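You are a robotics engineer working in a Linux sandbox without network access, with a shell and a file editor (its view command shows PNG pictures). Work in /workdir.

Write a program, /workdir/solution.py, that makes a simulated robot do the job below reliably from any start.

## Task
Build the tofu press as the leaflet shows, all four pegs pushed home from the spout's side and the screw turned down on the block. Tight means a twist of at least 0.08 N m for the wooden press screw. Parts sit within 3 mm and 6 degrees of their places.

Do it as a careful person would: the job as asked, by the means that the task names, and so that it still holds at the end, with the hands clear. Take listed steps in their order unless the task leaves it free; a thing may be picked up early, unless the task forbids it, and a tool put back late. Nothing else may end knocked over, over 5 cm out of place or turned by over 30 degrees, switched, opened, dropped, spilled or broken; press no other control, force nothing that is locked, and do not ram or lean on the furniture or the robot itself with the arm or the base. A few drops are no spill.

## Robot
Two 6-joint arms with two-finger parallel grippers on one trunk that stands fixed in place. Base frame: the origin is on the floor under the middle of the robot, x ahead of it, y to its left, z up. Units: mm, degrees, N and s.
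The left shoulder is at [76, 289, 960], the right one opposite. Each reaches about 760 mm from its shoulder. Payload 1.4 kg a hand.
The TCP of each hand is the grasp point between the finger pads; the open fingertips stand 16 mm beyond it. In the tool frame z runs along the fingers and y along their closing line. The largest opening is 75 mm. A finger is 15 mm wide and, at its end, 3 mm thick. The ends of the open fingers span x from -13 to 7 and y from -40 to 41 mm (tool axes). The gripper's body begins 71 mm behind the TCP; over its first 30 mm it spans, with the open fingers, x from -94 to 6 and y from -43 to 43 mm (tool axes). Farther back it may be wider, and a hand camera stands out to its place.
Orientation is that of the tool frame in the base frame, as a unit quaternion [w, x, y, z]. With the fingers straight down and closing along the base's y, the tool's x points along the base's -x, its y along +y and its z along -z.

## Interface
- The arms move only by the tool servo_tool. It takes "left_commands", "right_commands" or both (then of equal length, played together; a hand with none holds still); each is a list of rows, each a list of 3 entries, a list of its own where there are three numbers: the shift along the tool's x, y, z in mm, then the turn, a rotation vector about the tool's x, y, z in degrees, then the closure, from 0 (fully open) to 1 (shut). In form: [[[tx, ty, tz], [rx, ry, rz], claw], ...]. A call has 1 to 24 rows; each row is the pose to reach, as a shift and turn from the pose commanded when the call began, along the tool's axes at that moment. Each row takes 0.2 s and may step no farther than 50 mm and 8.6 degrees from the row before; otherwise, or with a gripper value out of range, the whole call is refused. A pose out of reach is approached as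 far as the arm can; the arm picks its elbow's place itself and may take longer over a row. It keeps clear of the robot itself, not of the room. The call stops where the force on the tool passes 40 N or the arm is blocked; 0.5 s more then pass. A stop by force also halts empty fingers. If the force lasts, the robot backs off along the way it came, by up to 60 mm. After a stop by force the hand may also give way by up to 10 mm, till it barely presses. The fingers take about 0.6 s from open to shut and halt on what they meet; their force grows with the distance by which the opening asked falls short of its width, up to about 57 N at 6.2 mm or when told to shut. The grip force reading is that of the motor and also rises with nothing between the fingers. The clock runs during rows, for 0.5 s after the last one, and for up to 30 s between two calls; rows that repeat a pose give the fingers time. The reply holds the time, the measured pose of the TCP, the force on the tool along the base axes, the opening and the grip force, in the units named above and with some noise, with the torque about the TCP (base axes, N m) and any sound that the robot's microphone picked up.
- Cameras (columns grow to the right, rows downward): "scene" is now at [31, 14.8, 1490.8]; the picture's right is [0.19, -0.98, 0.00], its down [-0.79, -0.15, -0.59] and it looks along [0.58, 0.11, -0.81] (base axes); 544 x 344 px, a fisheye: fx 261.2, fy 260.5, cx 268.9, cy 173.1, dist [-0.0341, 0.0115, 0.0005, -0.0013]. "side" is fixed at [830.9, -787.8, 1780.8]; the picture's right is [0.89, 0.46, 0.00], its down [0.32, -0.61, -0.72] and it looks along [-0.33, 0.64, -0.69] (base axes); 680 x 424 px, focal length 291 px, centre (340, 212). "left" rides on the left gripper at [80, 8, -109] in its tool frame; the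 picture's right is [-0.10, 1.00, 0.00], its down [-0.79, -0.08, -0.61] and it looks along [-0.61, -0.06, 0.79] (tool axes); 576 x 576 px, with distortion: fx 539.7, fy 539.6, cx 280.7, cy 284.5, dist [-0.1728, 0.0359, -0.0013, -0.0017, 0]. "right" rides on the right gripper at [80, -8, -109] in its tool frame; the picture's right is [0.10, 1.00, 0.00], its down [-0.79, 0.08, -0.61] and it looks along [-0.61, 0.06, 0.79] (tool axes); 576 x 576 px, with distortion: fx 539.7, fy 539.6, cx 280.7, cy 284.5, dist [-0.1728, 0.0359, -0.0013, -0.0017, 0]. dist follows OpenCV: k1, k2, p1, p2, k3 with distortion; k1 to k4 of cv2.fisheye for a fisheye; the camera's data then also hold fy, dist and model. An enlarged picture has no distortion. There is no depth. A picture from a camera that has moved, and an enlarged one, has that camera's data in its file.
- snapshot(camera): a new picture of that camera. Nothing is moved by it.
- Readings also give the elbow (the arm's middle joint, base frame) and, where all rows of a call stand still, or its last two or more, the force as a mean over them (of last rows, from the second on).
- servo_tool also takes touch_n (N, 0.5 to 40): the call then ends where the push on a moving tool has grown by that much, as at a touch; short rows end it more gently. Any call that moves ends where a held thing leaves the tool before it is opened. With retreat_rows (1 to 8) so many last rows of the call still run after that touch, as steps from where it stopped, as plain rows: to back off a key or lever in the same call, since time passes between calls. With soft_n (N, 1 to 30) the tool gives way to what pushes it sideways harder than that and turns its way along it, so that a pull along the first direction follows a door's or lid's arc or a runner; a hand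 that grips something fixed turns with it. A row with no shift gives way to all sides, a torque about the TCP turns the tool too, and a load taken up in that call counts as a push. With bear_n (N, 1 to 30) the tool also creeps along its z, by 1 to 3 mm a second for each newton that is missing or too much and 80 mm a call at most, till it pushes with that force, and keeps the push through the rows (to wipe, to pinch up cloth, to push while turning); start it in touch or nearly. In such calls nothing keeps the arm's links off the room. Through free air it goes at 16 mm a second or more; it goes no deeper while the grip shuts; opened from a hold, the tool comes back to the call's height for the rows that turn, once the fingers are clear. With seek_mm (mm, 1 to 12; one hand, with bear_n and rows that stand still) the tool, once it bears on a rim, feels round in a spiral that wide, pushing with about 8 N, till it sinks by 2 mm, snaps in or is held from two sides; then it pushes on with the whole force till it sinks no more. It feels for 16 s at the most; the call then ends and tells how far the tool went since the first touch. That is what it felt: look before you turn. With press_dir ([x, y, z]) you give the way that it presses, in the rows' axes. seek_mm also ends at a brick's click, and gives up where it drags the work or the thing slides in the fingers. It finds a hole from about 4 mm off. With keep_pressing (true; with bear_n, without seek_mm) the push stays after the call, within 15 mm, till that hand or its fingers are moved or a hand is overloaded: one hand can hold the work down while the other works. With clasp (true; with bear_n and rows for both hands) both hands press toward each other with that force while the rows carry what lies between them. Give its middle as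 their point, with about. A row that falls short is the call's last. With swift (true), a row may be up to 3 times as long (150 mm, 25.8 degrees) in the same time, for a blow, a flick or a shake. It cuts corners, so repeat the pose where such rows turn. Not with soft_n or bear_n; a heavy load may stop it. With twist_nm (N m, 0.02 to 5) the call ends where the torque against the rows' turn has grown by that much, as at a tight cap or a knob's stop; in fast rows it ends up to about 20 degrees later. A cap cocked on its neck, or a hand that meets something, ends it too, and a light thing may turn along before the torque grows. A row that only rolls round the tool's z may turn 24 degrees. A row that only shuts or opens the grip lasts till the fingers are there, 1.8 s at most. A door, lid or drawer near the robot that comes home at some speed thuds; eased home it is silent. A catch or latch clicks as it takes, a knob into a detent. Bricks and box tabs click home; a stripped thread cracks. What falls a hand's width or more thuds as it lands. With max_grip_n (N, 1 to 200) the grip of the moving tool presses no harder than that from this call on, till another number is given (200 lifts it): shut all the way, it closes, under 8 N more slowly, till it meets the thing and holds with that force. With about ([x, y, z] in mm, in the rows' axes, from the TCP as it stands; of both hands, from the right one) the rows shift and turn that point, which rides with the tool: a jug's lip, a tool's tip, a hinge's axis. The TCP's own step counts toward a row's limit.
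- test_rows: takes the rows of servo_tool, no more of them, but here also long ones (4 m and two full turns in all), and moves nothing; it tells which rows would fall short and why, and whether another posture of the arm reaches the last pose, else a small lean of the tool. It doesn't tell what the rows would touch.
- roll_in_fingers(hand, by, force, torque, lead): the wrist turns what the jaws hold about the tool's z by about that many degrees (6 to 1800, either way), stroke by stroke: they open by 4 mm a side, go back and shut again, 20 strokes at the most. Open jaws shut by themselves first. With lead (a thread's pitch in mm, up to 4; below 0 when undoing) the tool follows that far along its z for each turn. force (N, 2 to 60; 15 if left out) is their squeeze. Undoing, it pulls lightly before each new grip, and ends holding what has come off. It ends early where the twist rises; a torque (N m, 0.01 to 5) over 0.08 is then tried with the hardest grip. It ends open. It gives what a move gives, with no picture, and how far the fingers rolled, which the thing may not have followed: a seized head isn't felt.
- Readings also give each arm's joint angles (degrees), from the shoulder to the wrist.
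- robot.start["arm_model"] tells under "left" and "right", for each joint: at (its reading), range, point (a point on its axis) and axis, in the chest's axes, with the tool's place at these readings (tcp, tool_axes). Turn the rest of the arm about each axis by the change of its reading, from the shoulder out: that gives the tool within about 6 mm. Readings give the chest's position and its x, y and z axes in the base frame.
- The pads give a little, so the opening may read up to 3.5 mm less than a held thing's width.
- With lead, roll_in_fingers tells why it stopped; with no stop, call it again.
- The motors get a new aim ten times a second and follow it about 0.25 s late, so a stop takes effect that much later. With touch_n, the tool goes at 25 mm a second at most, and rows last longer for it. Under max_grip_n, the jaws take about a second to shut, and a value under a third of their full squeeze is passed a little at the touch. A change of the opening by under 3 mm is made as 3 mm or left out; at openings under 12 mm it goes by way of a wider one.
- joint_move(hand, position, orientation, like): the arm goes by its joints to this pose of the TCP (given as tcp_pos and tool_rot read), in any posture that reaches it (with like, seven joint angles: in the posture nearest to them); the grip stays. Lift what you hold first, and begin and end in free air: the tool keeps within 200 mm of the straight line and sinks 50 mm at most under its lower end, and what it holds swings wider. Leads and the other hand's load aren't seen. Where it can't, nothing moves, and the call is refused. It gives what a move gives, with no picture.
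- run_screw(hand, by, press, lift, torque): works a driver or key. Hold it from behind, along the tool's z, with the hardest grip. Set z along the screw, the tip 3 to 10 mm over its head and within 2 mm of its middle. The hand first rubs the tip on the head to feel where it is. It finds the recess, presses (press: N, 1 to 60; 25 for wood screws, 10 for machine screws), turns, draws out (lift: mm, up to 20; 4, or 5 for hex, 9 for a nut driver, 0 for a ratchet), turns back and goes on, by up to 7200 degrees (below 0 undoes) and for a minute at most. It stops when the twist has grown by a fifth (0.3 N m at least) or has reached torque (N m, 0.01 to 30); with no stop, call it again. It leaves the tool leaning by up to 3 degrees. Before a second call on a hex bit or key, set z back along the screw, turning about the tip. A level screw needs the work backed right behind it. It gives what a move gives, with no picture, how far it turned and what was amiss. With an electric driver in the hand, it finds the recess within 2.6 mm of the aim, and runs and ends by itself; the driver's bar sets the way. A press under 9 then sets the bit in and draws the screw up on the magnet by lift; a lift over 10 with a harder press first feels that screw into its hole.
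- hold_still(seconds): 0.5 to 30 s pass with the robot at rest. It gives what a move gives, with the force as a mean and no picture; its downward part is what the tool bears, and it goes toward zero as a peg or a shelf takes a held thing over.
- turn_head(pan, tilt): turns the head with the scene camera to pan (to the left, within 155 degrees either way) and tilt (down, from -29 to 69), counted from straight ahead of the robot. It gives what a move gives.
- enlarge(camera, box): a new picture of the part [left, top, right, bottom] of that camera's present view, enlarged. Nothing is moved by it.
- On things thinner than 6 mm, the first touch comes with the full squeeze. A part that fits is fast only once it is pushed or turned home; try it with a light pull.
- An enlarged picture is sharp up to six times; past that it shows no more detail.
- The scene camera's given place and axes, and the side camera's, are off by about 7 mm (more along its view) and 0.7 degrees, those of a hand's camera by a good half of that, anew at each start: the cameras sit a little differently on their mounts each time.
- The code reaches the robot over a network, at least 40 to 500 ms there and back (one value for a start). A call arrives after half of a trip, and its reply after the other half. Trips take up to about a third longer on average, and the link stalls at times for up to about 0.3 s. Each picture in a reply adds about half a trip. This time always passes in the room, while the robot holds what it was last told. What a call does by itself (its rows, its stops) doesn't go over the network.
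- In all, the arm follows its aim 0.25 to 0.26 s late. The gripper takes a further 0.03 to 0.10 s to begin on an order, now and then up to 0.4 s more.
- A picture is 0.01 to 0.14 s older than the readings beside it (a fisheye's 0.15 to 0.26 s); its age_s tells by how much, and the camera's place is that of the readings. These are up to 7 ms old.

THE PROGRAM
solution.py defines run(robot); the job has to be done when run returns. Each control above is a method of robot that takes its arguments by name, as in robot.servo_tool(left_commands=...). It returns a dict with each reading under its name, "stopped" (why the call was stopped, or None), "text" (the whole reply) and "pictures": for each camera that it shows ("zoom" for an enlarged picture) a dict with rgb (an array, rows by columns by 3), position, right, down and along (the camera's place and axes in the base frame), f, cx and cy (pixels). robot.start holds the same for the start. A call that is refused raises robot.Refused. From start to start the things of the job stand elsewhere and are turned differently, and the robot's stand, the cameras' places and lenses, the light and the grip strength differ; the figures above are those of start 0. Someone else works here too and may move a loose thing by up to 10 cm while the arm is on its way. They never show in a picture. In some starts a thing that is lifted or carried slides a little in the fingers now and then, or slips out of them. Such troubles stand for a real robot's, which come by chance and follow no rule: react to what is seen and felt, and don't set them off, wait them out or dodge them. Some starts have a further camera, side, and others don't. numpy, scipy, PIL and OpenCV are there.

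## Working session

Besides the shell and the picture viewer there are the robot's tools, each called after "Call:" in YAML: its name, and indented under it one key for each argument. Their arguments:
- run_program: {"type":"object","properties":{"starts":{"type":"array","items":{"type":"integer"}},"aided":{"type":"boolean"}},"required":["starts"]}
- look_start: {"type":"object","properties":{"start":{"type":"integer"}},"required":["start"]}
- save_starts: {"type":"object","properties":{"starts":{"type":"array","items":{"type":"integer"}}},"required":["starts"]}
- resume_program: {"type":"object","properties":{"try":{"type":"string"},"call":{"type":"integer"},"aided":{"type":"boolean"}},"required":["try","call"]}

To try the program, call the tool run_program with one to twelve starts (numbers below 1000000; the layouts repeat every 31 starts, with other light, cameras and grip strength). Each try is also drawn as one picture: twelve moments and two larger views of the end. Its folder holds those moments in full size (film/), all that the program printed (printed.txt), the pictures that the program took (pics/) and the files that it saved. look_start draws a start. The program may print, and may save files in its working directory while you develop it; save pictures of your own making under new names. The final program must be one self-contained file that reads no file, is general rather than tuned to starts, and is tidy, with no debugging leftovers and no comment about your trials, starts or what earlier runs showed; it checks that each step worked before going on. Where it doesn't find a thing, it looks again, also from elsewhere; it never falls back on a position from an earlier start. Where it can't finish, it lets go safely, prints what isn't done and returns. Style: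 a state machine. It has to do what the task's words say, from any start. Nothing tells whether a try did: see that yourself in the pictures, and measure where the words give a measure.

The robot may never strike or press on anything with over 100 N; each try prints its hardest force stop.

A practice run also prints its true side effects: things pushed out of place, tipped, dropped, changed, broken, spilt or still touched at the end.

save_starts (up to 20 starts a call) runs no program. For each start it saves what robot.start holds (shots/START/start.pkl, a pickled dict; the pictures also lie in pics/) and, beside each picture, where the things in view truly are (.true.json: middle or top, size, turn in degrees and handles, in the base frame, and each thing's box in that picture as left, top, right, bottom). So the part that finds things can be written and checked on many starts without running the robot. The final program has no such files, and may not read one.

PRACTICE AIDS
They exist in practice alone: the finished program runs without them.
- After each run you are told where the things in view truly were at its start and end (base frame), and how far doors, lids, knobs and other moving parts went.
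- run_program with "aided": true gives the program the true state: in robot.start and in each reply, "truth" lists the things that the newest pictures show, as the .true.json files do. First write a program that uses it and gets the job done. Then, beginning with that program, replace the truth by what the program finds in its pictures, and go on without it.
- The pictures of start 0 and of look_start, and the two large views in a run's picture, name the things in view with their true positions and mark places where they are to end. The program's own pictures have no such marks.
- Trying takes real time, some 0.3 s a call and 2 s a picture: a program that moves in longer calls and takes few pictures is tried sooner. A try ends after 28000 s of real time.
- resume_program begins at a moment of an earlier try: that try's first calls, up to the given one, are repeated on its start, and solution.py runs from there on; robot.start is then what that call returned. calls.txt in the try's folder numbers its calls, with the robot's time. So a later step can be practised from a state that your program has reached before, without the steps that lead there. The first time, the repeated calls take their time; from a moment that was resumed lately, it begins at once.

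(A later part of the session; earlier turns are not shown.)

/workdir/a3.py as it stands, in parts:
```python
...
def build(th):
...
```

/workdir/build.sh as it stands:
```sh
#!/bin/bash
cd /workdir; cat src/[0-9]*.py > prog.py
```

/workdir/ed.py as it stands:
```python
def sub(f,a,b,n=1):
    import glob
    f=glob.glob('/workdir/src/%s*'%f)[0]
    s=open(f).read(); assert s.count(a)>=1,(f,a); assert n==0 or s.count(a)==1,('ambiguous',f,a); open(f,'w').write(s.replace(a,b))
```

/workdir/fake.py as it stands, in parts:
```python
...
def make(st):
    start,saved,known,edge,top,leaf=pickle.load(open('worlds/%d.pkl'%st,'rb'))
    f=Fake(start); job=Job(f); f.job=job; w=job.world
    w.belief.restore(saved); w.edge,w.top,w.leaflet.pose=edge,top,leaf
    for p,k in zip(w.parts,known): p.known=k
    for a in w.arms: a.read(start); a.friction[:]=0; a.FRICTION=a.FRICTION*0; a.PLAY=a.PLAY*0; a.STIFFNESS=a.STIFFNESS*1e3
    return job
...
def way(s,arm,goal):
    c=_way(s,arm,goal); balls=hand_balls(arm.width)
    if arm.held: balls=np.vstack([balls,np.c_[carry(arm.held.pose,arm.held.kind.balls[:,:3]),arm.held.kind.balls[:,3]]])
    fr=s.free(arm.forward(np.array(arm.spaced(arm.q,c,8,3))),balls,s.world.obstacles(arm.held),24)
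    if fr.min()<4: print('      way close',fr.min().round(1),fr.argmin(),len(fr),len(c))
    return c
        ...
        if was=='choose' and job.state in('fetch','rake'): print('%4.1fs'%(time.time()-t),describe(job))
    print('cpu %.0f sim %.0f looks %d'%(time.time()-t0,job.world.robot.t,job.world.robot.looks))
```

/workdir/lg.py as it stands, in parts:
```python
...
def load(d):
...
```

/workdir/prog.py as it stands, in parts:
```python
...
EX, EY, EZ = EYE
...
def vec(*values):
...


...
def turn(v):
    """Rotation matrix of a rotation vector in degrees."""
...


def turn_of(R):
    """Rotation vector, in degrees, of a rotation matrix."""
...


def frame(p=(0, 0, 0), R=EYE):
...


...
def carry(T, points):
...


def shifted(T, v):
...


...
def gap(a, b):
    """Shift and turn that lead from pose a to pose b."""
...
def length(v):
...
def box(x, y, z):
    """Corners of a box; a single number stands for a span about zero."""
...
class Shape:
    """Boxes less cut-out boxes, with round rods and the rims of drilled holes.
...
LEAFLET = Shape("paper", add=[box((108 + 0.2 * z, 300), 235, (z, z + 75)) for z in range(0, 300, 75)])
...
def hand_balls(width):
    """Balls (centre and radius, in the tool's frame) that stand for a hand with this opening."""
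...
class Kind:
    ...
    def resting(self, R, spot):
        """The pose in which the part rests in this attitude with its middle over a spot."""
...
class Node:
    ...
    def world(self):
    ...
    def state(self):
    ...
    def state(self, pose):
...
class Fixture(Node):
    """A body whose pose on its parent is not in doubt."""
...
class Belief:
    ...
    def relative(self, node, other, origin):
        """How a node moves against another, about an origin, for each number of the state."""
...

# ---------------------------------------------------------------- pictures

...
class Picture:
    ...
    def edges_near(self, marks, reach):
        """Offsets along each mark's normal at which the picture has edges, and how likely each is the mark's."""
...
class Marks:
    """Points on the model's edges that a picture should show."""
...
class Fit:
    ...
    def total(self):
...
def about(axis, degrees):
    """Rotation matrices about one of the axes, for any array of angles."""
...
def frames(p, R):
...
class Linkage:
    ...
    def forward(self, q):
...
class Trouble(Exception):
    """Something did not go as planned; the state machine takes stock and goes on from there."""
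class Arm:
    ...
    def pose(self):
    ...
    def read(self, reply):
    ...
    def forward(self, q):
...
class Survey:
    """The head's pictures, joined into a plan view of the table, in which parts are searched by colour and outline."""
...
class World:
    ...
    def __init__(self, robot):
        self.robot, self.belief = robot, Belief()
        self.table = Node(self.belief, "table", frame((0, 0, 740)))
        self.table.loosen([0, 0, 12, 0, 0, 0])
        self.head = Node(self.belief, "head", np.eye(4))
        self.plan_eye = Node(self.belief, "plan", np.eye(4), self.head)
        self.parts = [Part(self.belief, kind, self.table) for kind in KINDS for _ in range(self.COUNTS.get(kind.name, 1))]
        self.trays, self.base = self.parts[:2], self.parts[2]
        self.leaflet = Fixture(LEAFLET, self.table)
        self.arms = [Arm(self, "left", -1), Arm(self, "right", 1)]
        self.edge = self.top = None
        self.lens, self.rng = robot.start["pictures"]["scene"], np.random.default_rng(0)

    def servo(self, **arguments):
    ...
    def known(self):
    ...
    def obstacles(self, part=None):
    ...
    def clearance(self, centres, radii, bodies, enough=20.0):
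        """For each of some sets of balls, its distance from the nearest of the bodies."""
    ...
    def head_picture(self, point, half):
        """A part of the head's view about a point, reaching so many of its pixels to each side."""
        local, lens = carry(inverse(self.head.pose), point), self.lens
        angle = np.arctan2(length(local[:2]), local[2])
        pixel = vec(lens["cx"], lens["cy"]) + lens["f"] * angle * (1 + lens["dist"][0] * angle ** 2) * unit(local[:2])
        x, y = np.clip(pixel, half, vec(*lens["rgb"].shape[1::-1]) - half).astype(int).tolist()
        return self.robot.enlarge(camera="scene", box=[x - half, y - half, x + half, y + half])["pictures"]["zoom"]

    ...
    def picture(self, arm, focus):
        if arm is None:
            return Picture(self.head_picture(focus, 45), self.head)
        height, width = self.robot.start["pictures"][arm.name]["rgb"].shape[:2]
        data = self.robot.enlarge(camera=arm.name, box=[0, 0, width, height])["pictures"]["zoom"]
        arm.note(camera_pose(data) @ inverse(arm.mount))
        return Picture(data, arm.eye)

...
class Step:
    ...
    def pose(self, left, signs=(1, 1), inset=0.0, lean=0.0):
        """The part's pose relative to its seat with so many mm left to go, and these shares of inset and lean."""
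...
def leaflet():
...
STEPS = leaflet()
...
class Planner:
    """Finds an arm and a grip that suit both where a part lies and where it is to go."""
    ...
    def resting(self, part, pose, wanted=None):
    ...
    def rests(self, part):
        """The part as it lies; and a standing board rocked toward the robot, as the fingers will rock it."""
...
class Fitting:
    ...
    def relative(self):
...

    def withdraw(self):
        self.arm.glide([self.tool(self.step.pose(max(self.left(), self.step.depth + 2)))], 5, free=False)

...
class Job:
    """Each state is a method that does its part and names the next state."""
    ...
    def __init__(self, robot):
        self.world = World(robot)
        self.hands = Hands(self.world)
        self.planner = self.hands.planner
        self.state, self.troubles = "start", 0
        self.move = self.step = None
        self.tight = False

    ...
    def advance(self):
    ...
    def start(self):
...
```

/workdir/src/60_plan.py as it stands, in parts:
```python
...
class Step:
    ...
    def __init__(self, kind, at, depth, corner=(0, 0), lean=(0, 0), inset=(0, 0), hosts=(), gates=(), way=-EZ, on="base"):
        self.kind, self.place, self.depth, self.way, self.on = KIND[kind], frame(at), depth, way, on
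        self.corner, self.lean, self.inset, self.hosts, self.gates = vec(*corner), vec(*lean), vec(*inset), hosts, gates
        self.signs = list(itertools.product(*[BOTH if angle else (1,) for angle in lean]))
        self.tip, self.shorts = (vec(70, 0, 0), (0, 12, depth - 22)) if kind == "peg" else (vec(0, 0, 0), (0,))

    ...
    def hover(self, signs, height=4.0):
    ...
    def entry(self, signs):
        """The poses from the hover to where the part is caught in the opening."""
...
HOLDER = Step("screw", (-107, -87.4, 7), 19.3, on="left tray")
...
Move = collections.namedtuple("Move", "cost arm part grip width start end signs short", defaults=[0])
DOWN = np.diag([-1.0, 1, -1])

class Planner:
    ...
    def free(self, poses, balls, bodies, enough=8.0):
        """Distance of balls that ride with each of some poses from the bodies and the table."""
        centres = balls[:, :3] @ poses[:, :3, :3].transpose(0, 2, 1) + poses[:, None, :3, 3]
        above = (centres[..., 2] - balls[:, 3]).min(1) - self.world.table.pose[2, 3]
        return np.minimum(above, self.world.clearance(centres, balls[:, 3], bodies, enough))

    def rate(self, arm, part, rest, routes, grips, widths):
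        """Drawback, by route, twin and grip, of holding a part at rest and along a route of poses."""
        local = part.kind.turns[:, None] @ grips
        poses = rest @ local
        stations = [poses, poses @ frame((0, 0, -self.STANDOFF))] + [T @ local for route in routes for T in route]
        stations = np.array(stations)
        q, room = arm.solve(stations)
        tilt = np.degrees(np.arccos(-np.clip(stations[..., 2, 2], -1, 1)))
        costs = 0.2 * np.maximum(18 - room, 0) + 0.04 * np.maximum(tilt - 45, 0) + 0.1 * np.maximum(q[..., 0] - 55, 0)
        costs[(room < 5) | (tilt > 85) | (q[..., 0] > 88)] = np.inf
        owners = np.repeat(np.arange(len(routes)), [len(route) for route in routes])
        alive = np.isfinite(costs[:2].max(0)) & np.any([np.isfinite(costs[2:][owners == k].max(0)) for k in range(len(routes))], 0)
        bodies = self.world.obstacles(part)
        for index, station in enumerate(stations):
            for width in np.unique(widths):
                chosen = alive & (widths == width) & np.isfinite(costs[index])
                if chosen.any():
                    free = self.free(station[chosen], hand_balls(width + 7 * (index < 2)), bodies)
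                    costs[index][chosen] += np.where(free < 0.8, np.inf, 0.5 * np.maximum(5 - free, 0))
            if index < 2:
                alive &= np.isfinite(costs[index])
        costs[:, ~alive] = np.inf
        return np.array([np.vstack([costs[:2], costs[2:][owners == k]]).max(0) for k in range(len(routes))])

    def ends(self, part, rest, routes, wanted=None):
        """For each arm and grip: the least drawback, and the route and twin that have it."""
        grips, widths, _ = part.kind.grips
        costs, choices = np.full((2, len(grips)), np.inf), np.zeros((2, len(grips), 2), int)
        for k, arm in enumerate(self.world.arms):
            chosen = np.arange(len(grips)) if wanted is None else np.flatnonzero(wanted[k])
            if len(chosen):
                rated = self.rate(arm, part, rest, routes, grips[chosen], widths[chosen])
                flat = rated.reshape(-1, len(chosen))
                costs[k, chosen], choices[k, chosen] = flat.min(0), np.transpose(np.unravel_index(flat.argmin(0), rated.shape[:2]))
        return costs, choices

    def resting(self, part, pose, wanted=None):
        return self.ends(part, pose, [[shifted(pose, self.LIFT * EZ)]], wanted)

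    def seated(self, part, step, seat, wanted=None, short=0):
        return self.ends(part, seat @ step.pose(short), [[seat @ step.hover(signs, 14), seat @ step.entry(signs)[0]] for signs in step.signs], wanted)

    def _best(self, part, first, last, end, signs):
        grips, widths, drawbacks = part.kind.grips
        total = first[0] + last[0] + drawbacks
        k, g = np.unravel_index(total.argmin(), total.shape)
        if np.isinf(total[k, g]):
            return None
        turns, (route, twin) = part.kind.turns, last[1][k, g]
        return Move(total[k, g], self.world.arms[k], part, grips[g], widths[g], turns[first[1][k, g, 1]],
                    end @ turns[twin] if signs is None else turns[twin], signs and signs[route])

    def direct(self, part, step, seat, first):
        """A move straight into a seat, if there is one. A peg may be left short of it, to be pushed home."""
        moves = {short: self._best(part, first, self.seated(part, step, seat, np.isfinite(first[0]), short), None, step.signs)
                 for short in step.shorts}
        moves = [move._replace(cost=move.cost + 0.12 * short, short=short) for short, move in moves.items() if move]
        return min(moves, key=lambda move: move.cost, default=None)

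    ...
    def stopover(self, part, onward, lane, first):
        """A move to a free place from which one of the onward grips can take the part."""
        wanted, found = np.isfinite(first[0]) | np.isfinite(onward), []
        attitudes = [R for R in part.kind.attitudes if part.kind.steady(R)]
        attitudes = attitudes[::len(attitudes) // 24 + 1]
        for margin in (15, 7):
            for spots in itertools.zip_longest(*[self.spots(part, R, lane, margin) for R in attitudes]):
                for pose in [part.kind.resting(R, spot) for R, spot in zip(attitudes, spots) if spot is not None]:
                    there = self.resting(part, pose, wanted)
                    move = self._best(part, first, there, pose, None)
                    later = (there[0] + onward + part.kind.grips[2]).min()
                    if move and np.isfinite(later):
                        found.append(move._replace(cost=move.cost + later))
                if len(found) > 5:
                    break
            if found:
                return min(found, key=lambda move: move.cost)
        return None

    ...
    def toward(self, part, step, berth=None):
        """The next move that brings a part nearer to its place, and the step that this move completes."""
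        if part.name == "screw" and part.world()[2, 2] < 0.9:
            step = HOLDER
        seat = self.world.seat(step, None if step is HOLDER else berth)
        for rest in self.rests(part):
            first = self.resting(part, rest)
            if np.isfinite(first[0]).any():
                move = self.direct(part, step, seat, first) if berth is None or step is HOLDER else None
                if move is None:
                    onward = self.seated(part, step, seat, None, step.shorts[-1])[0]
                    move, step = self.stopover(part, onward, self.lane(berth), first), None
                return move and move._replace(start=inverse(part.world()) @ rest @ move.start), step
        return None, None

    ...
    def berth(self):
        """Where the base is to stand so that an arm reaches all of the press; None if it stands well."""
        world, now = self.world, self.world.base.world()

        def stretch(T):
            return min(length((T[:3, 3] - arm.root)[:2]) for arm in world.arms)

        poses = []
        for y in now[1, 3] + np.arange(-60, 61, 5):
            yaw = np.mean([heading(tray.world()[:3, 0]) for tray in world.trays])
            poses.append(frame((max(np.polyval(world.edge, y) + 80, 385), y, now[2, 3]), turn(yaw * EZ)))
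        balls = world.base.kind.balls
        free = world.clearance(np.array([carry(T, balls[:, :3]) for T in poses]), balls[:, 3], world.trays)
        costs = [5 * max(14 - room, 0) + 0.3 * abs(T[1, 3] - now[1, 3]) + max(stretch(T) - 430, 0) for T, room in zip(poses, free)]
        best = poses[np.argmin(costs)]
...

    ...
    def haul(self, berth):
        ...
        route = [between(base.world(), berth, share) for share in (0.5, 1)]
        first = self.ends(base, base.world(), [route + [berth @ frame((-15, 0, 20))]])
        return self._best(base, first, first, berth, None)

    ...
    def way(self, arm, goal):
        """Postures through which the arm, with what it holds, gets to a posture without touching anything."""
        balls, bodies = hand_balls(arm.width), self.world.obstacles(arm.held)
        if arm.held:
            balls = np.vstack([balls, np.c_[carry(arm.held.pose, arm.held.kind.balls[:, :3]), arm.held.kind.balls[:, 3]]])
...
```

```bash
cd /workdir && python - <<'E'
from ed import sub
sub('20','''LEAFLET = Shape("paper", add=[box((108 + 0.2 * z, 300), 235, (z, z + 75)) for z in range(0, 300, 75)])
''','''

def leaflet_room(wings):
    """The room that the leaflet may take up behind the base's first place; beside the base it begins farther back."""
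    return Shape("paper", add=[box((front + 0.2 * z, 320), half, (z, z + 50))
                               for z in range(0, 300, 50) for front, half in ((108, 170), (max(wings, 108), 240))])
''')
sub('55','''Fixture(LEAFLET, self.table)''','''Fixture(leaflet_room(0), self.table)''')
sub('55','''                    self.leaflet.pose = frame(self.base.pose[:3, 3])
''','''                    rear = np.mean([tray.pose[0, 3] for tray in self.trays]) + 178
                    self.leaflet = Fixture(leaflet_room(rear - self.base.pose[0, 3]), self.table, frame(self.base.pose[:3, 3]))
''')
sub('60','''            edge = part.middle + inward * (offsets @ inward).min() + offsets[:, 2].max() * EZ
''','''            edge = part.middle + inward * (offsets @ inward).min() + offsets[:, 2].max() * EZ
''')
sub('60','''frame(edge - 6 * inward - R''','''frame(edge - 5 * inward - R''')
sub('60','''hand_balls(arm.OPEN), world.obstacles(part))[0]
            worth = (inward @ toward) * pull * (room > 8) * (free > 1) * (1 - tilt / 200)
''','''hand_balls(self.RAKE), world.obstacles(part))[0]
            worth = (inward @ toward) * pull * (room > 8) * (free > -2) * (1 - tilt / 200 + min(free, 5) / 20)
''')
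sub('60','''    STANDOFF, LIFT = 42.0, 24.0''','''    STANDOFF, LIFT, RAKE = 42.0, 24.0, 48.0''')
sub('60','''        if np.isfinite(self.resting(part, T)[0]).any():
''','''        if len(self.rests(part)) > 1 or np.isfinite(self.resting(part, T)[0]).any():
''')
sub('70','''        arm.claw = 0.0
''','''        arm.claw = 1 - Planner.RAKE / arm.OPEN
''')
E
sed -i "s/w.edge,w.top,w.leaflet.pose=edge,top,leaf/w.edge,w.top=edge,top; w.leaflet=Fixture(leaflet_room(np.mean([t.pose[0,3] for t in w.trays])+178-w.base.pose[0,3]),w.table,leaf)/" fake.py
sed -i "s/print('      way close',/print('      way close',s.world.robot.job.state,arm.held and arm.held.name,/" fake.py
cat > ft.sh <<'E'
#!/bin/bash
./build.sh; export OMP_NUM_THREADS=1; timeout -s INT 500 python -u fake.py 1 3 6 7 8 9 > o1.txt 2>&1 & timeout -s INT 500 python -u fake.py 10 11 13 15 16 4 >o2.txt 2>&1; wait
cat o1.txt o2.txt | awk '/cost +[0-5]\./ && !/(upright|peg|board).*ASIDE/ {next} /RAKE right upright|Not done: screw not tight/ {next} {print}' | cut -c1-150
E
chmod +x ft.sh; ./ft.sh
```

```text
=== start 1
 0.3s screw      right cost  6.5 w57 from [316. -63. 753.] z[ 0.3 -0.4 -0.9] room 45 to [366. 202. 802.] z[ 0.9  0.  -0.5] room 34 HOLDER
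 0.3s peg        left  cost  6.4 w16 from [335. 390. 761.] z[ 0.6  0.  -0.8] room 16 to [ 350. -159.  788.] z[ 0.6  0.  -0.8] room 47 short 12
      way close push_home None 1.0 127 128 2
cpu 11 sim 637 looks 136
=== start 3
 2.9s grate      right cost  6.5 w14 from [377. -97. 757.] z[-0.  0. -1.] room 47 to [ 404. -520.  757.] z[ 0.  0. -1.] room 44 ASIDE
 3.1s screw      left  cost  9.7 w57 from [364. 128. 758.] z[-0.  0. -1.] room 50 to [384. 526. 758.] z[-0. -0. -1.] room 47 ASIDE
      way close push_home None 1.0 155 156 2
 0.0s screw      left  cost  6.4 w57 from [385. 521. 756.] z[-0.1  0.5 -0.9] room 20 to [407. 257. 805.] z[ 0.9 -0.  -0.5] room 13 HOLDER
cpu 17 sim 749 looks 148
=== start 6
 4.9s grate      right cost  6.9 w14 from [ 287. -219.  757.] z[-0.  0. -1.] room 43 to [ 320. -664.  757.] z[-0.  0. -1.] room 35 ASIDE
choose: the upright is out of reach
choose: the upright is out of reach
Not done: upright not fitted, peg not fitted, peg not fitted, beam not fitted, peg not fitted, peg not fitted, screw not fitted, screw not tight
cpu 24 sim 379 looks 72
=== start 7
 3.2s screw      left  cost  8.5 w57 from [368. 185. 798.] z[ 0.8  0.3 -0.5] room 23 to [438. 548. 757.] z[ 0.3 -0.4 -0.9] room 28 ASIDE
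 0.4s peg        left  cost  6.8 w16 from [351. 303. 765.] z[ 0.6 -0.  -0.8] room 15 to [ 342. -105.  792.] z[ 0.6 -0.  -0.8] room 54 short 12
      way close push_home None 1.0 150 151 2
choose: the screw is out of reach
choose: the screw is out of reach
Not done: screw not fitted, screw not tight
cpu 25 sim 671 looks 130
=== start 8
 3.6s screw      left  cost  9.8 w57 from [399.  43. 754.] z[-0. -0. -1.] room 37 to [483. 598. 754.] z[ 0. -0. -1.] room 17 ASIDE
 0.0s upright    right cost  6.1 w34 from [ 590. -227.  761.] z[ 0.   0.5 -0.9] room 10 to [408. 185. 818.] z[ 0.9 -0.  -0.5] room 34 short 0
      way close push_home None 1.0 161 162 2
 0.0s screw      left  cost  6.5 w57 from [479. 602. 752.] z[ 0.4 -0.3 -0.9] room 27 to [409. 296. 801.] z[ 0.9 -0.  -0.5] room 13 HOLDER
cpu 16 sim 715 looks 142
=== start 9
 4.4s screw      left  cost  8.8 w57 from [385.  50. 755.] z[ 0. -0. -1.] room 43 to [388. 486. 755.] z[ 0. -0. -1.] room 50 ASIDE
 0.1s upright    right cost  6.3 w34 from [ 543. -338.  763.] z[-0.   0.3 -0.9] room 18 to [ 399. -171.  843.] z[ 0.9  0.  -0.3] room 13 short 0
cpu 19 sim 699 looks 144
=== start 10
 5.5s screw      right cost  9.1 w57 from [327. -25. 757.] z[ 0.  0. -1.] room 46 to [ 387. -558.  757.] z[-0.  0. -1.] room 45 ASIDE
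      way close rake None 3.0 100 103 3
 0.6s peg        left  cost  7.2 w16 from [340. 249. 763.] z[ 0.6 -0.  -0.8] room 14 to [ 346. -156.  791.] z[ 0.6 -0.  -0.8] room 51 short 12
      way close push_home None 1.0 135 136 2
cpu 22 sim 695 looks 140
=== start 11
 0.6s peg        right cost  6.5 w16 from [343. 204. 762.] z[ 0.3  0.2 -0.9] room 31 to [ 353. -213.  786.] z[ 0.3  0.7 -0.7] room 35 short 12
      way close push_home None 0.0 162 163 2
 0.0s screw      right cost  8.4 w57 from [260. 144. 753.] z[ 0.4 -0.2 -0.9] room 17 to [364. 151. 801.] z[ 0.9 -0.  -0.5] room 34 HOLDER
cpu 15 sim 713 looks 142
=== start 13
 0.1s upright    right cost  6.2 w34 from [ 566. -322.  765.] z[ 0.   0.3 -0.9] room 12 to [ 417. -173.  844.] z[ 0.9 -0.  -0.3] room 18 short 0
 2.0s screw      left  cost  7.5 w57 from [492. 545. 757.] z[-0.  0. -1.] room 26 to [427. 481. 757.] z[-0. -0. -1.] room 30 ASIDE
cpu 14 sim 715 looks 144
=== start 15
      way close push_home None 1.0 145 146 2
 1.4s screw      left  cost  8.6 w57 from [462. 542. 747.] z[ 0. -0. -1.] room 23 to [408. 514. 748.] z[-0. -0. -1.] room 46 ASIDE
cpu 12 sim 713 looks 144
=== start 16
 0.4s peg        left  cost  6.3 w16 from [332. 395. 769.] z[ 0.6  0.  -0.8] room 16 to [ 347. -144.  797.] z[ 0.6  0.  -0.8] room 52 short 12
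      way close push_home None 1.0 138 139 2
choose: the screw is out of reach
choose: the screw is out of reach
Not done: screw not fitted, screw not tight
cpu 22 sim 623 looks 126
=== start 4
 3.1s grate      right cost  6.1 w14 from [ 377. -106.  751.] z[ 0.  0. -1.] room 49 to [ 428. -544.  751.] z[ 0.  0. -1.] room 38 ASIDE
 3.2s screw      left  cost  9.6 w57 from [440.  62. 751.] z[-0.  0. -1.] room 33 to [465. 543. 751.] z[ 0. -0. -1.] room 34 ASIDE
 0.0s upright    right cost  6.8 w34 from [ 583. -300.  760.] z[ 0.   0.2 -1. ] room 13 to [406. 156. 837.] z[ 1.  -0.1 -0.2] room 19 short 0
      way close push_home None 1.0 154 155 2
 0.0s screw      left  cost  6.3 w57 from [462. 548. 750.] z[ 0.2 -0.4 -0.9] room 25 to [409. 250. 799.] z[ 0.9 -0.  -0.5] room 14 HOLDER
cpu 20 sim 760 looks 148
```

```bash
cd /workdir && python - <<'E'
from ed import sub
sub('60','''        above = (centres[..., 2] - balls[:, 3]).min(1) - self.world.table.pose[2, 3]
        return np.minimum(above, self.world.clearance(centres, balls[:, 3], bodies, enough))
''','''        above = centres[..., 2] - self.world.table.pose[2, 3]
        before = np.polyval(self.world.edge, centres[..., 1]) - 20 - centres[..., 0]
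        table = np.where(before > 0, np.hypot(before, np.maximum(above, 0)), above) - balls[:, 3]
        return np.minimum(table.min(1), self.world.clearance(centres, balls[:, 3], bodies, enough))
''')
sub('60','''        balls, bodies = hand_balls(arm.width), self.world.obstacles(arm.held)
''','''        balls, bodies = hand_balls(arm.width if arm.held else arm.OPEN * (1 - arm.claw)), self.world.obstacles(arm.held)
''')
sub('60','''    def rate(self, arm, part, rest, routes, grips, widths):
        """Drawback, by route, twin and grip, of holding a part at rest and along a route of poses."""
        local = part.kind.turns[:, None] @ grips
''','''    def rate(self, arm, part, rest, routes, local, widths):
        """Drawback, by route, twin and grip, of holding a part at rest and along a route of poses."""
''')
sub('60','''    def ends(self, part, rest, routes, wanted=None):
        """For each arm and grip: the least drawback, and the route and twin that have it."""
        grips, widths, _ = part.kind.grips
''','''    def ends(self, part, rest, routes, turns, wanted=None):
        """For each arm and grip: the least drawback, and the route and twin that have it."""
        grips, widths, _ = part.kind.grips
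''')
sub('60','routes, grips[chosen], widths[chosen])','routes, turns[:, None] @ grips[chosen], widths[chosen])')
sub('60','''        return costs, choices
''','''        return Ends(costs, choices[..., 0], turns[choices[..., 1]])
''')
sub('60','''DOWN = np''','''Ends = collections.namedtuple("Ends", "costs routes twins")
DOWN = np''')
sub('60','[[shifted(pose, self.LIFT * EZ)]], wanted)','[[shifted(pose, self.LIFT * EZ)]], part.kind.turns, wanted)')
sub('60','''        return self.ends(part, seat @ step.pose(short), [[seat @ step.hover(signs, 14), seat @ step.entry(signs)[0]] for signs in step.signs], wanted)
''','''        routes = [[seat @ step.hover(signs, 14), seat @ step.entry(signs)[0]] for signs in step.signs]
        return self.ends(part, seat @ step.pose(short), routes, step.turns, wanted)
''')
sub('60','''        turns, (route, twin) = part.kind.turns, last[1][k, g]
        return Move(total[k, g], self.world.arms[k], part, grips[g], widths[g], turns[first[1][k, g, 1]],
                    end @ turns[twin] if signs is None else turns[twin], signs and signs[route])
''','''        return Move(total[k, g], self.world.arms[k], part, grips[g], widths[g], first.twins[k, g],
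                    end @ last.twins[k, g], signs[last.routes[k, g]])
''')
sub('60','def _best(self, part, first, last, end, signs):','def _best(self, part, first, last, end=np.eye(4), signs=(None,)):')
sub('60','short), None, step.signs)','short), signs=step.signs)')
sub('60','self._best(part, first, there, pose, None)','self._best(part, first, there, pose)')
sub('60','''[route + [berth @ frame((-15, 0, 20))]])
        return self._best(base, first, first, berth, None)''','''[route + [berth @ frame((-15, 0, 20))]], base.kind.turns)
        return self._best(base, first, first, berth)''')
s=open('src/60_plan.py').read()
s=s.replace('first[0]','first.costs').replace('last[0]','last.costs').replace('there[0]','there.costs').replace('step.shorts[-1])[0]','step.shorts[-1]).costs').replace('self.resting(part, T)[0]','self.resting(part, T).costs')
open('src/60_plan.py','w').write(s)
sub('60','''        self.tip, self.shorts =''','''        self.turns = frames(np.zeros(3), about(2, np.arange(0, 360, 20))) if kind == "screw" else self.kind.turns
        self.tip, self.shorts =''')
sub('60','''        if part.name == "screw" and part.world()[2, 2] < 0.9:
            step = HOLDER
        seat = self.world.seat(step, None if step is HOLDER else berth)
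''','''        seat = self.world.seat(step, berth)
''')
sub('60',' if berth is None or step is HOLDER else None',' if berth is None else None')
sub('60','''            poses.append(frame((max(np.polyval(world.edge, y) + 80, 385), y, now[2, 3]), turn(yaw * EZ)))
''','''            x = max(np.polyval(world.edge, y) + 80, np.clip(60 + np.sqrt(425 ** 2 - (300 - abs(y)) ** 2), 385, 435))
            poses.append(frame((x, y, now[2, 3]), turn(yaw * EZ)))
''')
E
sed -i "s/c=_way(s,arm,goal); balls=hand_balls(arm.width)/c=_way(s,arm,goal); balls=hand_balls(arm.width if arm.held else 75*(1-arm.claw))/" fake.py
./ft.sh
```

```text
=== start 1
 3.5s screw      right cost  7.3 w57 from [320. -67. 754.] z[ 0.  0. -1.] room 31 to [ 335. -552.  754.] z[-0.  0. -1.] room 50 ASIDE
 0.5s peg        left  cost  6.4 w16 from [335. 390. 761.] z[ 0.6  0.  -0.8] room 16 to [ 356. -159.  788.] z[ 0.6  0.  -0.8] room 45 short 12
cpu 16 sim 644 looks 132
=== start 3
 3.8s grate      right cost  6.5 w14 from [377. -97. 757.] z[-0.  0. -1.] room 47 to [ 404. -520.  757.] z[ 0.  0. -1.] room 44 ASIDE
 3.8s screw      left  cost  7.3 w57 from [364. 128. 758.] z[-0.  0. -1.] room 50 to [384. 526. 758.] z[-0. -0. -1.] room 47 ASIDE
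cpu 21 sim 726 looks 140
=== start 6
 3.3s grate      right cost  6.9 w14 from [ 287. -219.  757.] z[-0.  0. -1.] room 43 to [ 320. -664.  757.] z[-0.  0. -1.] room 35 ASIDE
 3.1s upright    right cost  6.5 w34 from [ 555. -392.  765.] z[-0.   0.3 -0.9] room 12 to [ 274. -688.  801.] z[ 0.9  0.  -0.3] room 11 ASIDE
      way close fetch None 1.0 3 87 3
 2.3s screw      left  cost  7.3 w57 from [467. 373. 757.] z[-0.  0. -1.] room 41 to [427. 409. 757.] z[-0. -0. -1.] room 21 ASIDE
cpu 20 sim 724 looks 140
=== start 7
 4.7s screw      left  cost  8.0 w57 from [368. 185. 798.] z[ 0.8  0.3 -0.5] room 23 to [438. 548. 757.] z[ 0.3 -0.4 -0.9] room 28 ASIDE
 0.5s peg        left  cost  6.8 w16 from [351. 303. 765.] z[ 0.6 -0.  -0.8] room 15 to [ 342. -105.  792.] z[ 0.6 -0.  -0.8] room 54 short 12
cpu 21 sim 704 looks 136
=== start 8
 3.8s screw      right cost  7.3 w57 from [399.  43. 754.] z[-0. -0. -1.] room 31 to [ 405. -503.  754.] z[ 0.  0. -1.] room 34 ASIDE
 0.1s upright    right cost  6.1 w34 from [ 590. -227.  761.] z[ 0.   0.5 -0.9] room 10 to [408. 185. 818.] z[ 0.9 -0.  -0.5] room 34 short 0
cpu 19 sim 698 looks 134
=== start 9
 4.2s screw      left  cost  7.3 w57 from [385.  50. 755.] z[ 0. -0. -1.] room 43 to [388. 486. 755.] z[ 0. -0. -1.] room 50 ASIDE
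 0.1s upright    right cost  6.3 w34 from [ 543. -338.  763.] z[-0.   0.3 -0.9] room 18 to [ 399. -171.  843.] z[ 0.9  0.  -0.3] room 13 short 0
cpu 17 sim 676 looks 136
=== start 10
 3.9s screw      left  cost  7.3 w57 from [327. -25. 757.] z[ 0.  0. -1.] room 41 to [364. 534. 757.] z[ 0. -0. -1.] room 48 ASIDE
 0.6s peg        left  cost  7.2 w16 from [340. 249. 763.] z[ 0.6 -0.  -0.8] room 14 to [ 350. -156.  791.] z[ 0.6 -0.  -0.8] room 51 short 12
cpu 19 sim 663 looks 132
=== start 11
 0.4s peg        right cost  6.5 w16 from [343. 204. 762.] z[ 0.3  0.2 -0.9] room 31 to [ 391. -213.  786.] z[ 0.3  0.7 -0.7] room 43 short 12
cpu 11 sim 669 looks 134
=== start 13
 0.1s upright    right cost  6.2 w34 from [ 566. -322.  765.] z[ 0.   0.3 -0.9] room 12 to [ 417. -173.  844.] z[ 0.9 -0.  -0.3] room 18 short 0
cpu 14 sim 667 looks 132
=== start 15
 0.0s screw      left  cost  6.8 w57 from [457. 540. 746.] z[ 0.5  0.1 -0.9] room 71 to [415.  24. 931.] z[ 0.8  0.3 -0.5] room  7 short 0
cpu 13 sim 665 looks 132
=== start 16
 0.4s peg        left  cost  6.3 w16 from [332. 395. 769.] z[ 0.6  0.  -0.8] room 16 to [ 347. -144.  797.] z[ 0.6  0.  -0.8] room 52 short 12
cpu 16 sim 653 looks 132
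=== start 4
 5.2s grate      right cost  6.1 w14 from [ 377. -106.  751.] z[ 0.  0. -1.] room 49 to [ 428. -544.  751.] z[ 0.  0. -1.] room 38 ASIDE
 4.2s screw      left  cost  7.3 w57 from [440.  62. 751.] z[-0.  0. -1.] room 33 to [465. 543. 751.] z[ 0. -0. -1.] room 34 ASIDE
 0.1s upright    right cost  6.8 w34 from [ 583. -300.  760.] z[ 0.   0.2 -1. ] room 13 to [406. 156. 837.] z[ 1.  -0.1 -0.2] room 19 short 0
cpu 29 sim 735 looks 140
```

```bash
cd /workdir && python - <<'E'
from ed import sub
sub('55','''        self.lens, self.rng = robot.start["pictures"]["scene"], np.random.default_rng(0)
''','''        self.sizes = {name: data["rgb"].shape[1::-1] for name, data in robot.start["pictures"].items()}
        self.lens = {key: robot.start["pictures"]["scene"][key] for key in ("f", "cx", "cy", "dist")}
        self.rng = np.random.default_rng(0)
''')
sub('55','''vec(*lens["rgb"].shape[1::-1]) - half''','''vec(*self.sizes["scene"]) - half''')
sub('55','''        height, width = self.robot.start["pictures"][arm.name]["rgb"].shape[:2]
        data = self.robot.enlarge(camera=arm.name, box=[0, 0, width, height])["pictures"]["zoom"]
''','''        data = self.robot.enlarge(camera=arm.name, box=[0, 0, *self.sizes[arm.name]])["pictures"]["zoom"]
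''')
E
sed -i "s/    f=Fake(start); job=Job(f)/    for c in start['pictures'].values(): c['rgb']=np.zeros((344,544,3),np.uint8)\n    f=Fake(start); job=Job(f)/" fake.py
cat > src/x_dev.py <<'E'


# ================================================================ development only
import pickle, time, os, io, traceback
np.set_printoptions(precision=1, suppress=True, linewidth=200)
_JQ = [cv2.IMWRITE_JPEG_QUALITY, 97, cv2.IMWRITE_JPEG_SAMPLING_FACTOR, cv2.IMWRITE_JPEG_SAMPLING_FACTOR_444]
def _table():
    t = {k: v for k, v in globals().items() if isinstance(v, (type, Shape, Step)) and k[0] != '_'}
    for n in ('KINDS', 'STEPS', 'FINGERS'):
        for i, v in enumerate(globals()[n]): t[(n, i)] = v
    return t
_T = _table(); _I = {id(v): k for k, v in _T.items()}
def dumps(obj, robot):
    f = io.BytesIO(); p = pickle.Pickler(f, 4)
    p.persistent_id = lambda o: 'robot' if o is robot else _I.get(id(o))
    p.dump(obj); return f.getvalue()
def loads(data, robot):
    u = pickle.Unpickler(io.BytesIO(data)); u.persistent_load = lambda k: robot if k == 'robot' else _T[k]
    return u.load()
class Logged:
    def __init__(s, robot, n=0):
        s._r = robot; s.Refused = robot.Refused; s.start = robot.start; s.n = n; s.clock = 0; s.truth = None
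        s._f = open('log.pkl', 'wb'); s.txt = open('dev.txt', 'w'); s._put('start', {}, robot.start)
        os.makedirs('ov', exist_ok=True); os.makedirs('ck', exist_ok=True)
    def _put(s, name, kw, r):
        d = {k: v for k, v in r.items() if k != 'pictures'}; s.last = r; s.clock = r.get('clock', s.clock); d['n'] = s.n
        d['pictures'] = {k: dict({a: b for a, b in c.items() if a != 'rgb'}, jpg=cv2.imencode('.jpg', c['rgb'], _JQ)[1]) for k, c in r.get('pictures', {}).items()}
        pickle.dump((name, kw, d, 0), s._f); s._f.flush()
    def say(s, *a): print('%4d %6.1f' % (s.n, s.clock), *a, file=s.txt, flush=True)
    def __getattr__(s, name):
        def call(**kw):
            try: r = getattr(s._r, name)(**kw)
            except s.Refused as e: s.say('REFUSED', name, e); raise
            s.n += 1; s._put(name, kw, r)
            if r.get('stopped'): s.say('STOPPED', r['stopped'])
            t = r.get('text', '')
            for line in t.split('\n'):
                if any(k in line.lower() for k in ('thud', 'click', 'crack', 'sound', 'heard')): s.say('SOUND', line[:200])
            return r
        return call
def overlay(picture, bodies, covers=(), text=''):
    im = np.clip(picture.rgb, 0, 255); im = (255 * (np.clip(im / np.percentile(im, 99), 0, 1)) ** 0.8).astype(np.uint8)
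    m = Marks(picture, list(bodies), covers)
    if len(m.point):
        o, w = picture.edges_near(m, 4); q = (w * np.exp(-0.5 * (o / 1.3) ** 2)).max(1)
        for p, k in zip(m.pixel, q):
            cv2.circle(im, (int(p[0] * 16), int(p[1] * 16)), 14, (0, 255, 0) if k > .35 else (255, 0, 255), -1, cv2.LINE_AA, 4)
    cv2.putText(im, text, (3, 16), 0, .6, (0, 0, 0), 3); cv2.putText(im, text, (3, 16), 0, .6, (255, 255, 0), 1)
    return im
def _wrap(cls, name):
    def deco(f):
        old = getattr(cls, name); setattr(cls, name, lambda s, *a, **k: f(old, s, *a, **k))
    return deco
def _rel(f):
    T = f.relative(); return 'rel %s %s tips %s' % (T[:3, 3], turn_of(T), carry(T, f.step.tip + np.append(f.step.corner * f.signs, 0)) - f.step.tip - np.append(f.step.corner * f.signs, 0))
def instrument():
    @_wrap(World, 'picture')
    def _(old, w, *a, **k):
        w.robot.pic = old(w, *a, **k); return w.robot.pic
    @_wrap(World, '_fitted')
    def _(old, w, *a, **k):
        fit = old(w, *a, **k); w.robot.fits.append(fit); return fit
    @_wrap(World, 'look')
    def _(old, w, arm=None, *a, **k):
        r = w.robot; r.fits = []; open('ck/l%04d.pkl' % (r.n + 1), 'wb').write(dumps((w, arm, a, k), r)); t = time.process_time()
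        before = {p: p.pose for p in w.known()}; hand = arm and arm.pose
        v = old(w, arm, *a, **k); t = time.process_time() - t; sc = {}
        for f in r.fits:
            for b in f.count:
                if f.count[b] >= 10: sc[b] = f.score[b]
        moved = ' '.join('%s%s%s' % (p.name[:5], *gap(before[p], p.pose)) for p in before if np.abs(carry(before[p], p.shape.corners) - carry(p.pose, p.shape.corners)).max() > 1.5)
        r.say('  look', arm.name if arm else 'head', '%.1fs' % t, ' '.join('%s%s%d' % (getattr(b, 'name', 'F').replace(' board', '').replace(' tray', '')[:5], ':' if v.get(b, True) else '!', 100 * x) for b, x in sc.items()), 'hand %s%s' % gap(hand, arm.pose) if arm else '', '|', moved)
        covers = [c for o in w.arms for c in o.covers if o is not arm]
        im = overlay(r.pic, w.known() + (arm.fingers if arm else []), covers, '%d %s' % (r.n, r.job.state))
        cv2.imwrite('ov/%04d.jpg' % r.n, im[:, :, ::-1]); return v
    @_wrap(World, 'study')
    def _(old, w, tiles):
        r = w.robot; open('ck/s%04d.pkl' % r.n, 'wb').write(dumps(w, r)); before = {p: p.middle for p in w.known()}; t = time.process_time()
        old(w, tiles); t = time.process_time() - t
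        r.say('  survey %.0fs missing' % t, [p.name for p in w.parts if not p.known], 'moved', [(p.name, p.middle - before[p]) for p in before if length(p.middle - before[p]) > 3])
        cv2.imwrite('ov/%04d_s.jpg' % r.n, overlay(Survey(w, tiles).picture, w.known(), [c for a in w.arms for c in a.covers])[:, :, ::-1])
    @_wrap(Arm, 'follow')
    def _(old, a, path, push=None, free=True):
        try: old(a, path, push, free)
        finally: a.world.robot.say('    move', a.name[0], len(path), 'err %s %s' % gap(a.forward(path[-1]), a.pose), 'push %s' % push[0] if push else '', 'bias', a.bias, 'F', vec(*a.world.robot.last[a.name + '_force']) if a.name + '_force' in a.world.robot.last else '', 'w', a.width)
    @_wrap(Arm, 'jaws')
    def _(old, a, *x, **k):
        p = a.pose; old(a, *x, **k); a.world.robot.say('  jaws', x, '->', a.width, 'hand %s%s' % gap(p, a.pose))
    for name in ('align', 'enter', 'press', 'observe', 'withdraw'):
        @_wrap(Fitting, name)
        def _(old, f, *a, name=name, **k):
            out = old(f, *a, **k); f.world.robot.say('  ' + name.upper(), _rel(f)); return out
    @_wrap(Job, 'advance')
    def _(old, job):
        r = job.world.robot; open('ck/j%04d_%s.pkl' % (r.n, job.state), 'wb').write(dumps(job, r)); r.say(job.state.upper()); was, n = job.state, job.troubles
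        old(job); m = job.move
        if job.troubles > n: r.say('TROUBLE')
        if was == 'choose' and job.state == 'fetch':
            T = m.part.world() @ m.start @ m.grip
            r.say('PLAN', m.part.name, m.arm.name, 'cost %.1f w%d' % (m.cost, m.width), T[:3, 3], T[:3, 2], 'step', STEPS.index(job.step) if job.step in STEPS else None, m.signs, m.short)
        if was == 'fit' and job.troubles == n:
            r.say('SEATED', m.part.name, *gap(job.world.base.world() @ job.step.place @ m.end, m.part.world()))
    old_init = Trouble.__init__
    def init(s, *a): old_init(s, *a); _LOG[0].say('TROUBLE:', *a)
    Trouble.__init__ = init
_LOG = []
STOP = lambda job: False
RESUME = None
def run(robot):
    instrument()
    if RESUME:
        import glob
        key = robot.start.get('clock')
        path = RESUME if isinstance(RESUME, str) else min(RESUME.items(), key=lambda kv: abs(kv[0] - key))[1]
        r = Logged(robot, int(os.path.basename(path)[1:5])); job = loads(open(path, 'rb').read(), r)
    else:
        r = Logged(robot); job = Job(r)
    _LOG.append(r); r.job = job
    try:
        while job.state and not STOP(job): job.advance()
    except Exception:
        r.say(traceback.format_exc()); print(traceback.format_exc()[-400:])
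    print('steps', sum(p.step is not None for p in job.world.parts), 'troubles', job.troubles, 'calls', r.n, 'clock', r.clock, 'cpu %.0f' % time.process_time())
E
cat > dev.sh <<'E'
#!/bin/bash
# dev.sh 'extra python' : builds the instrumented solution.py
cd /workdir; ./build.sh; cat prog.py src/x_dev.py > devprog.py; (cat devprog.py; echo "$1") > solution.py; python -c "import ast;ast.parse(open('solution.py').read())"
E
chmod +x dev.sh; ./dev.sh 'STOP=lambda job: job.troubles>=2 or sum(p.step is not None for p in job.world.parts)>=2'; OMP_NUM_THREADS=1 python -c "
import devprog"; OMP_NUM_THREADS=1 python fake.py 11 | tail -3
```

```text
 0.2s screw      left  cost  5.9 w57 from [261. 143. 753.] z[ 0.3 -0.2 -0.9] room 27 to [413. -82. 935.] z[ 0.9  0.3 -0.3] room 18 short 0
Not done: screw not tight
cpu 12 sim 669 looks 134
```

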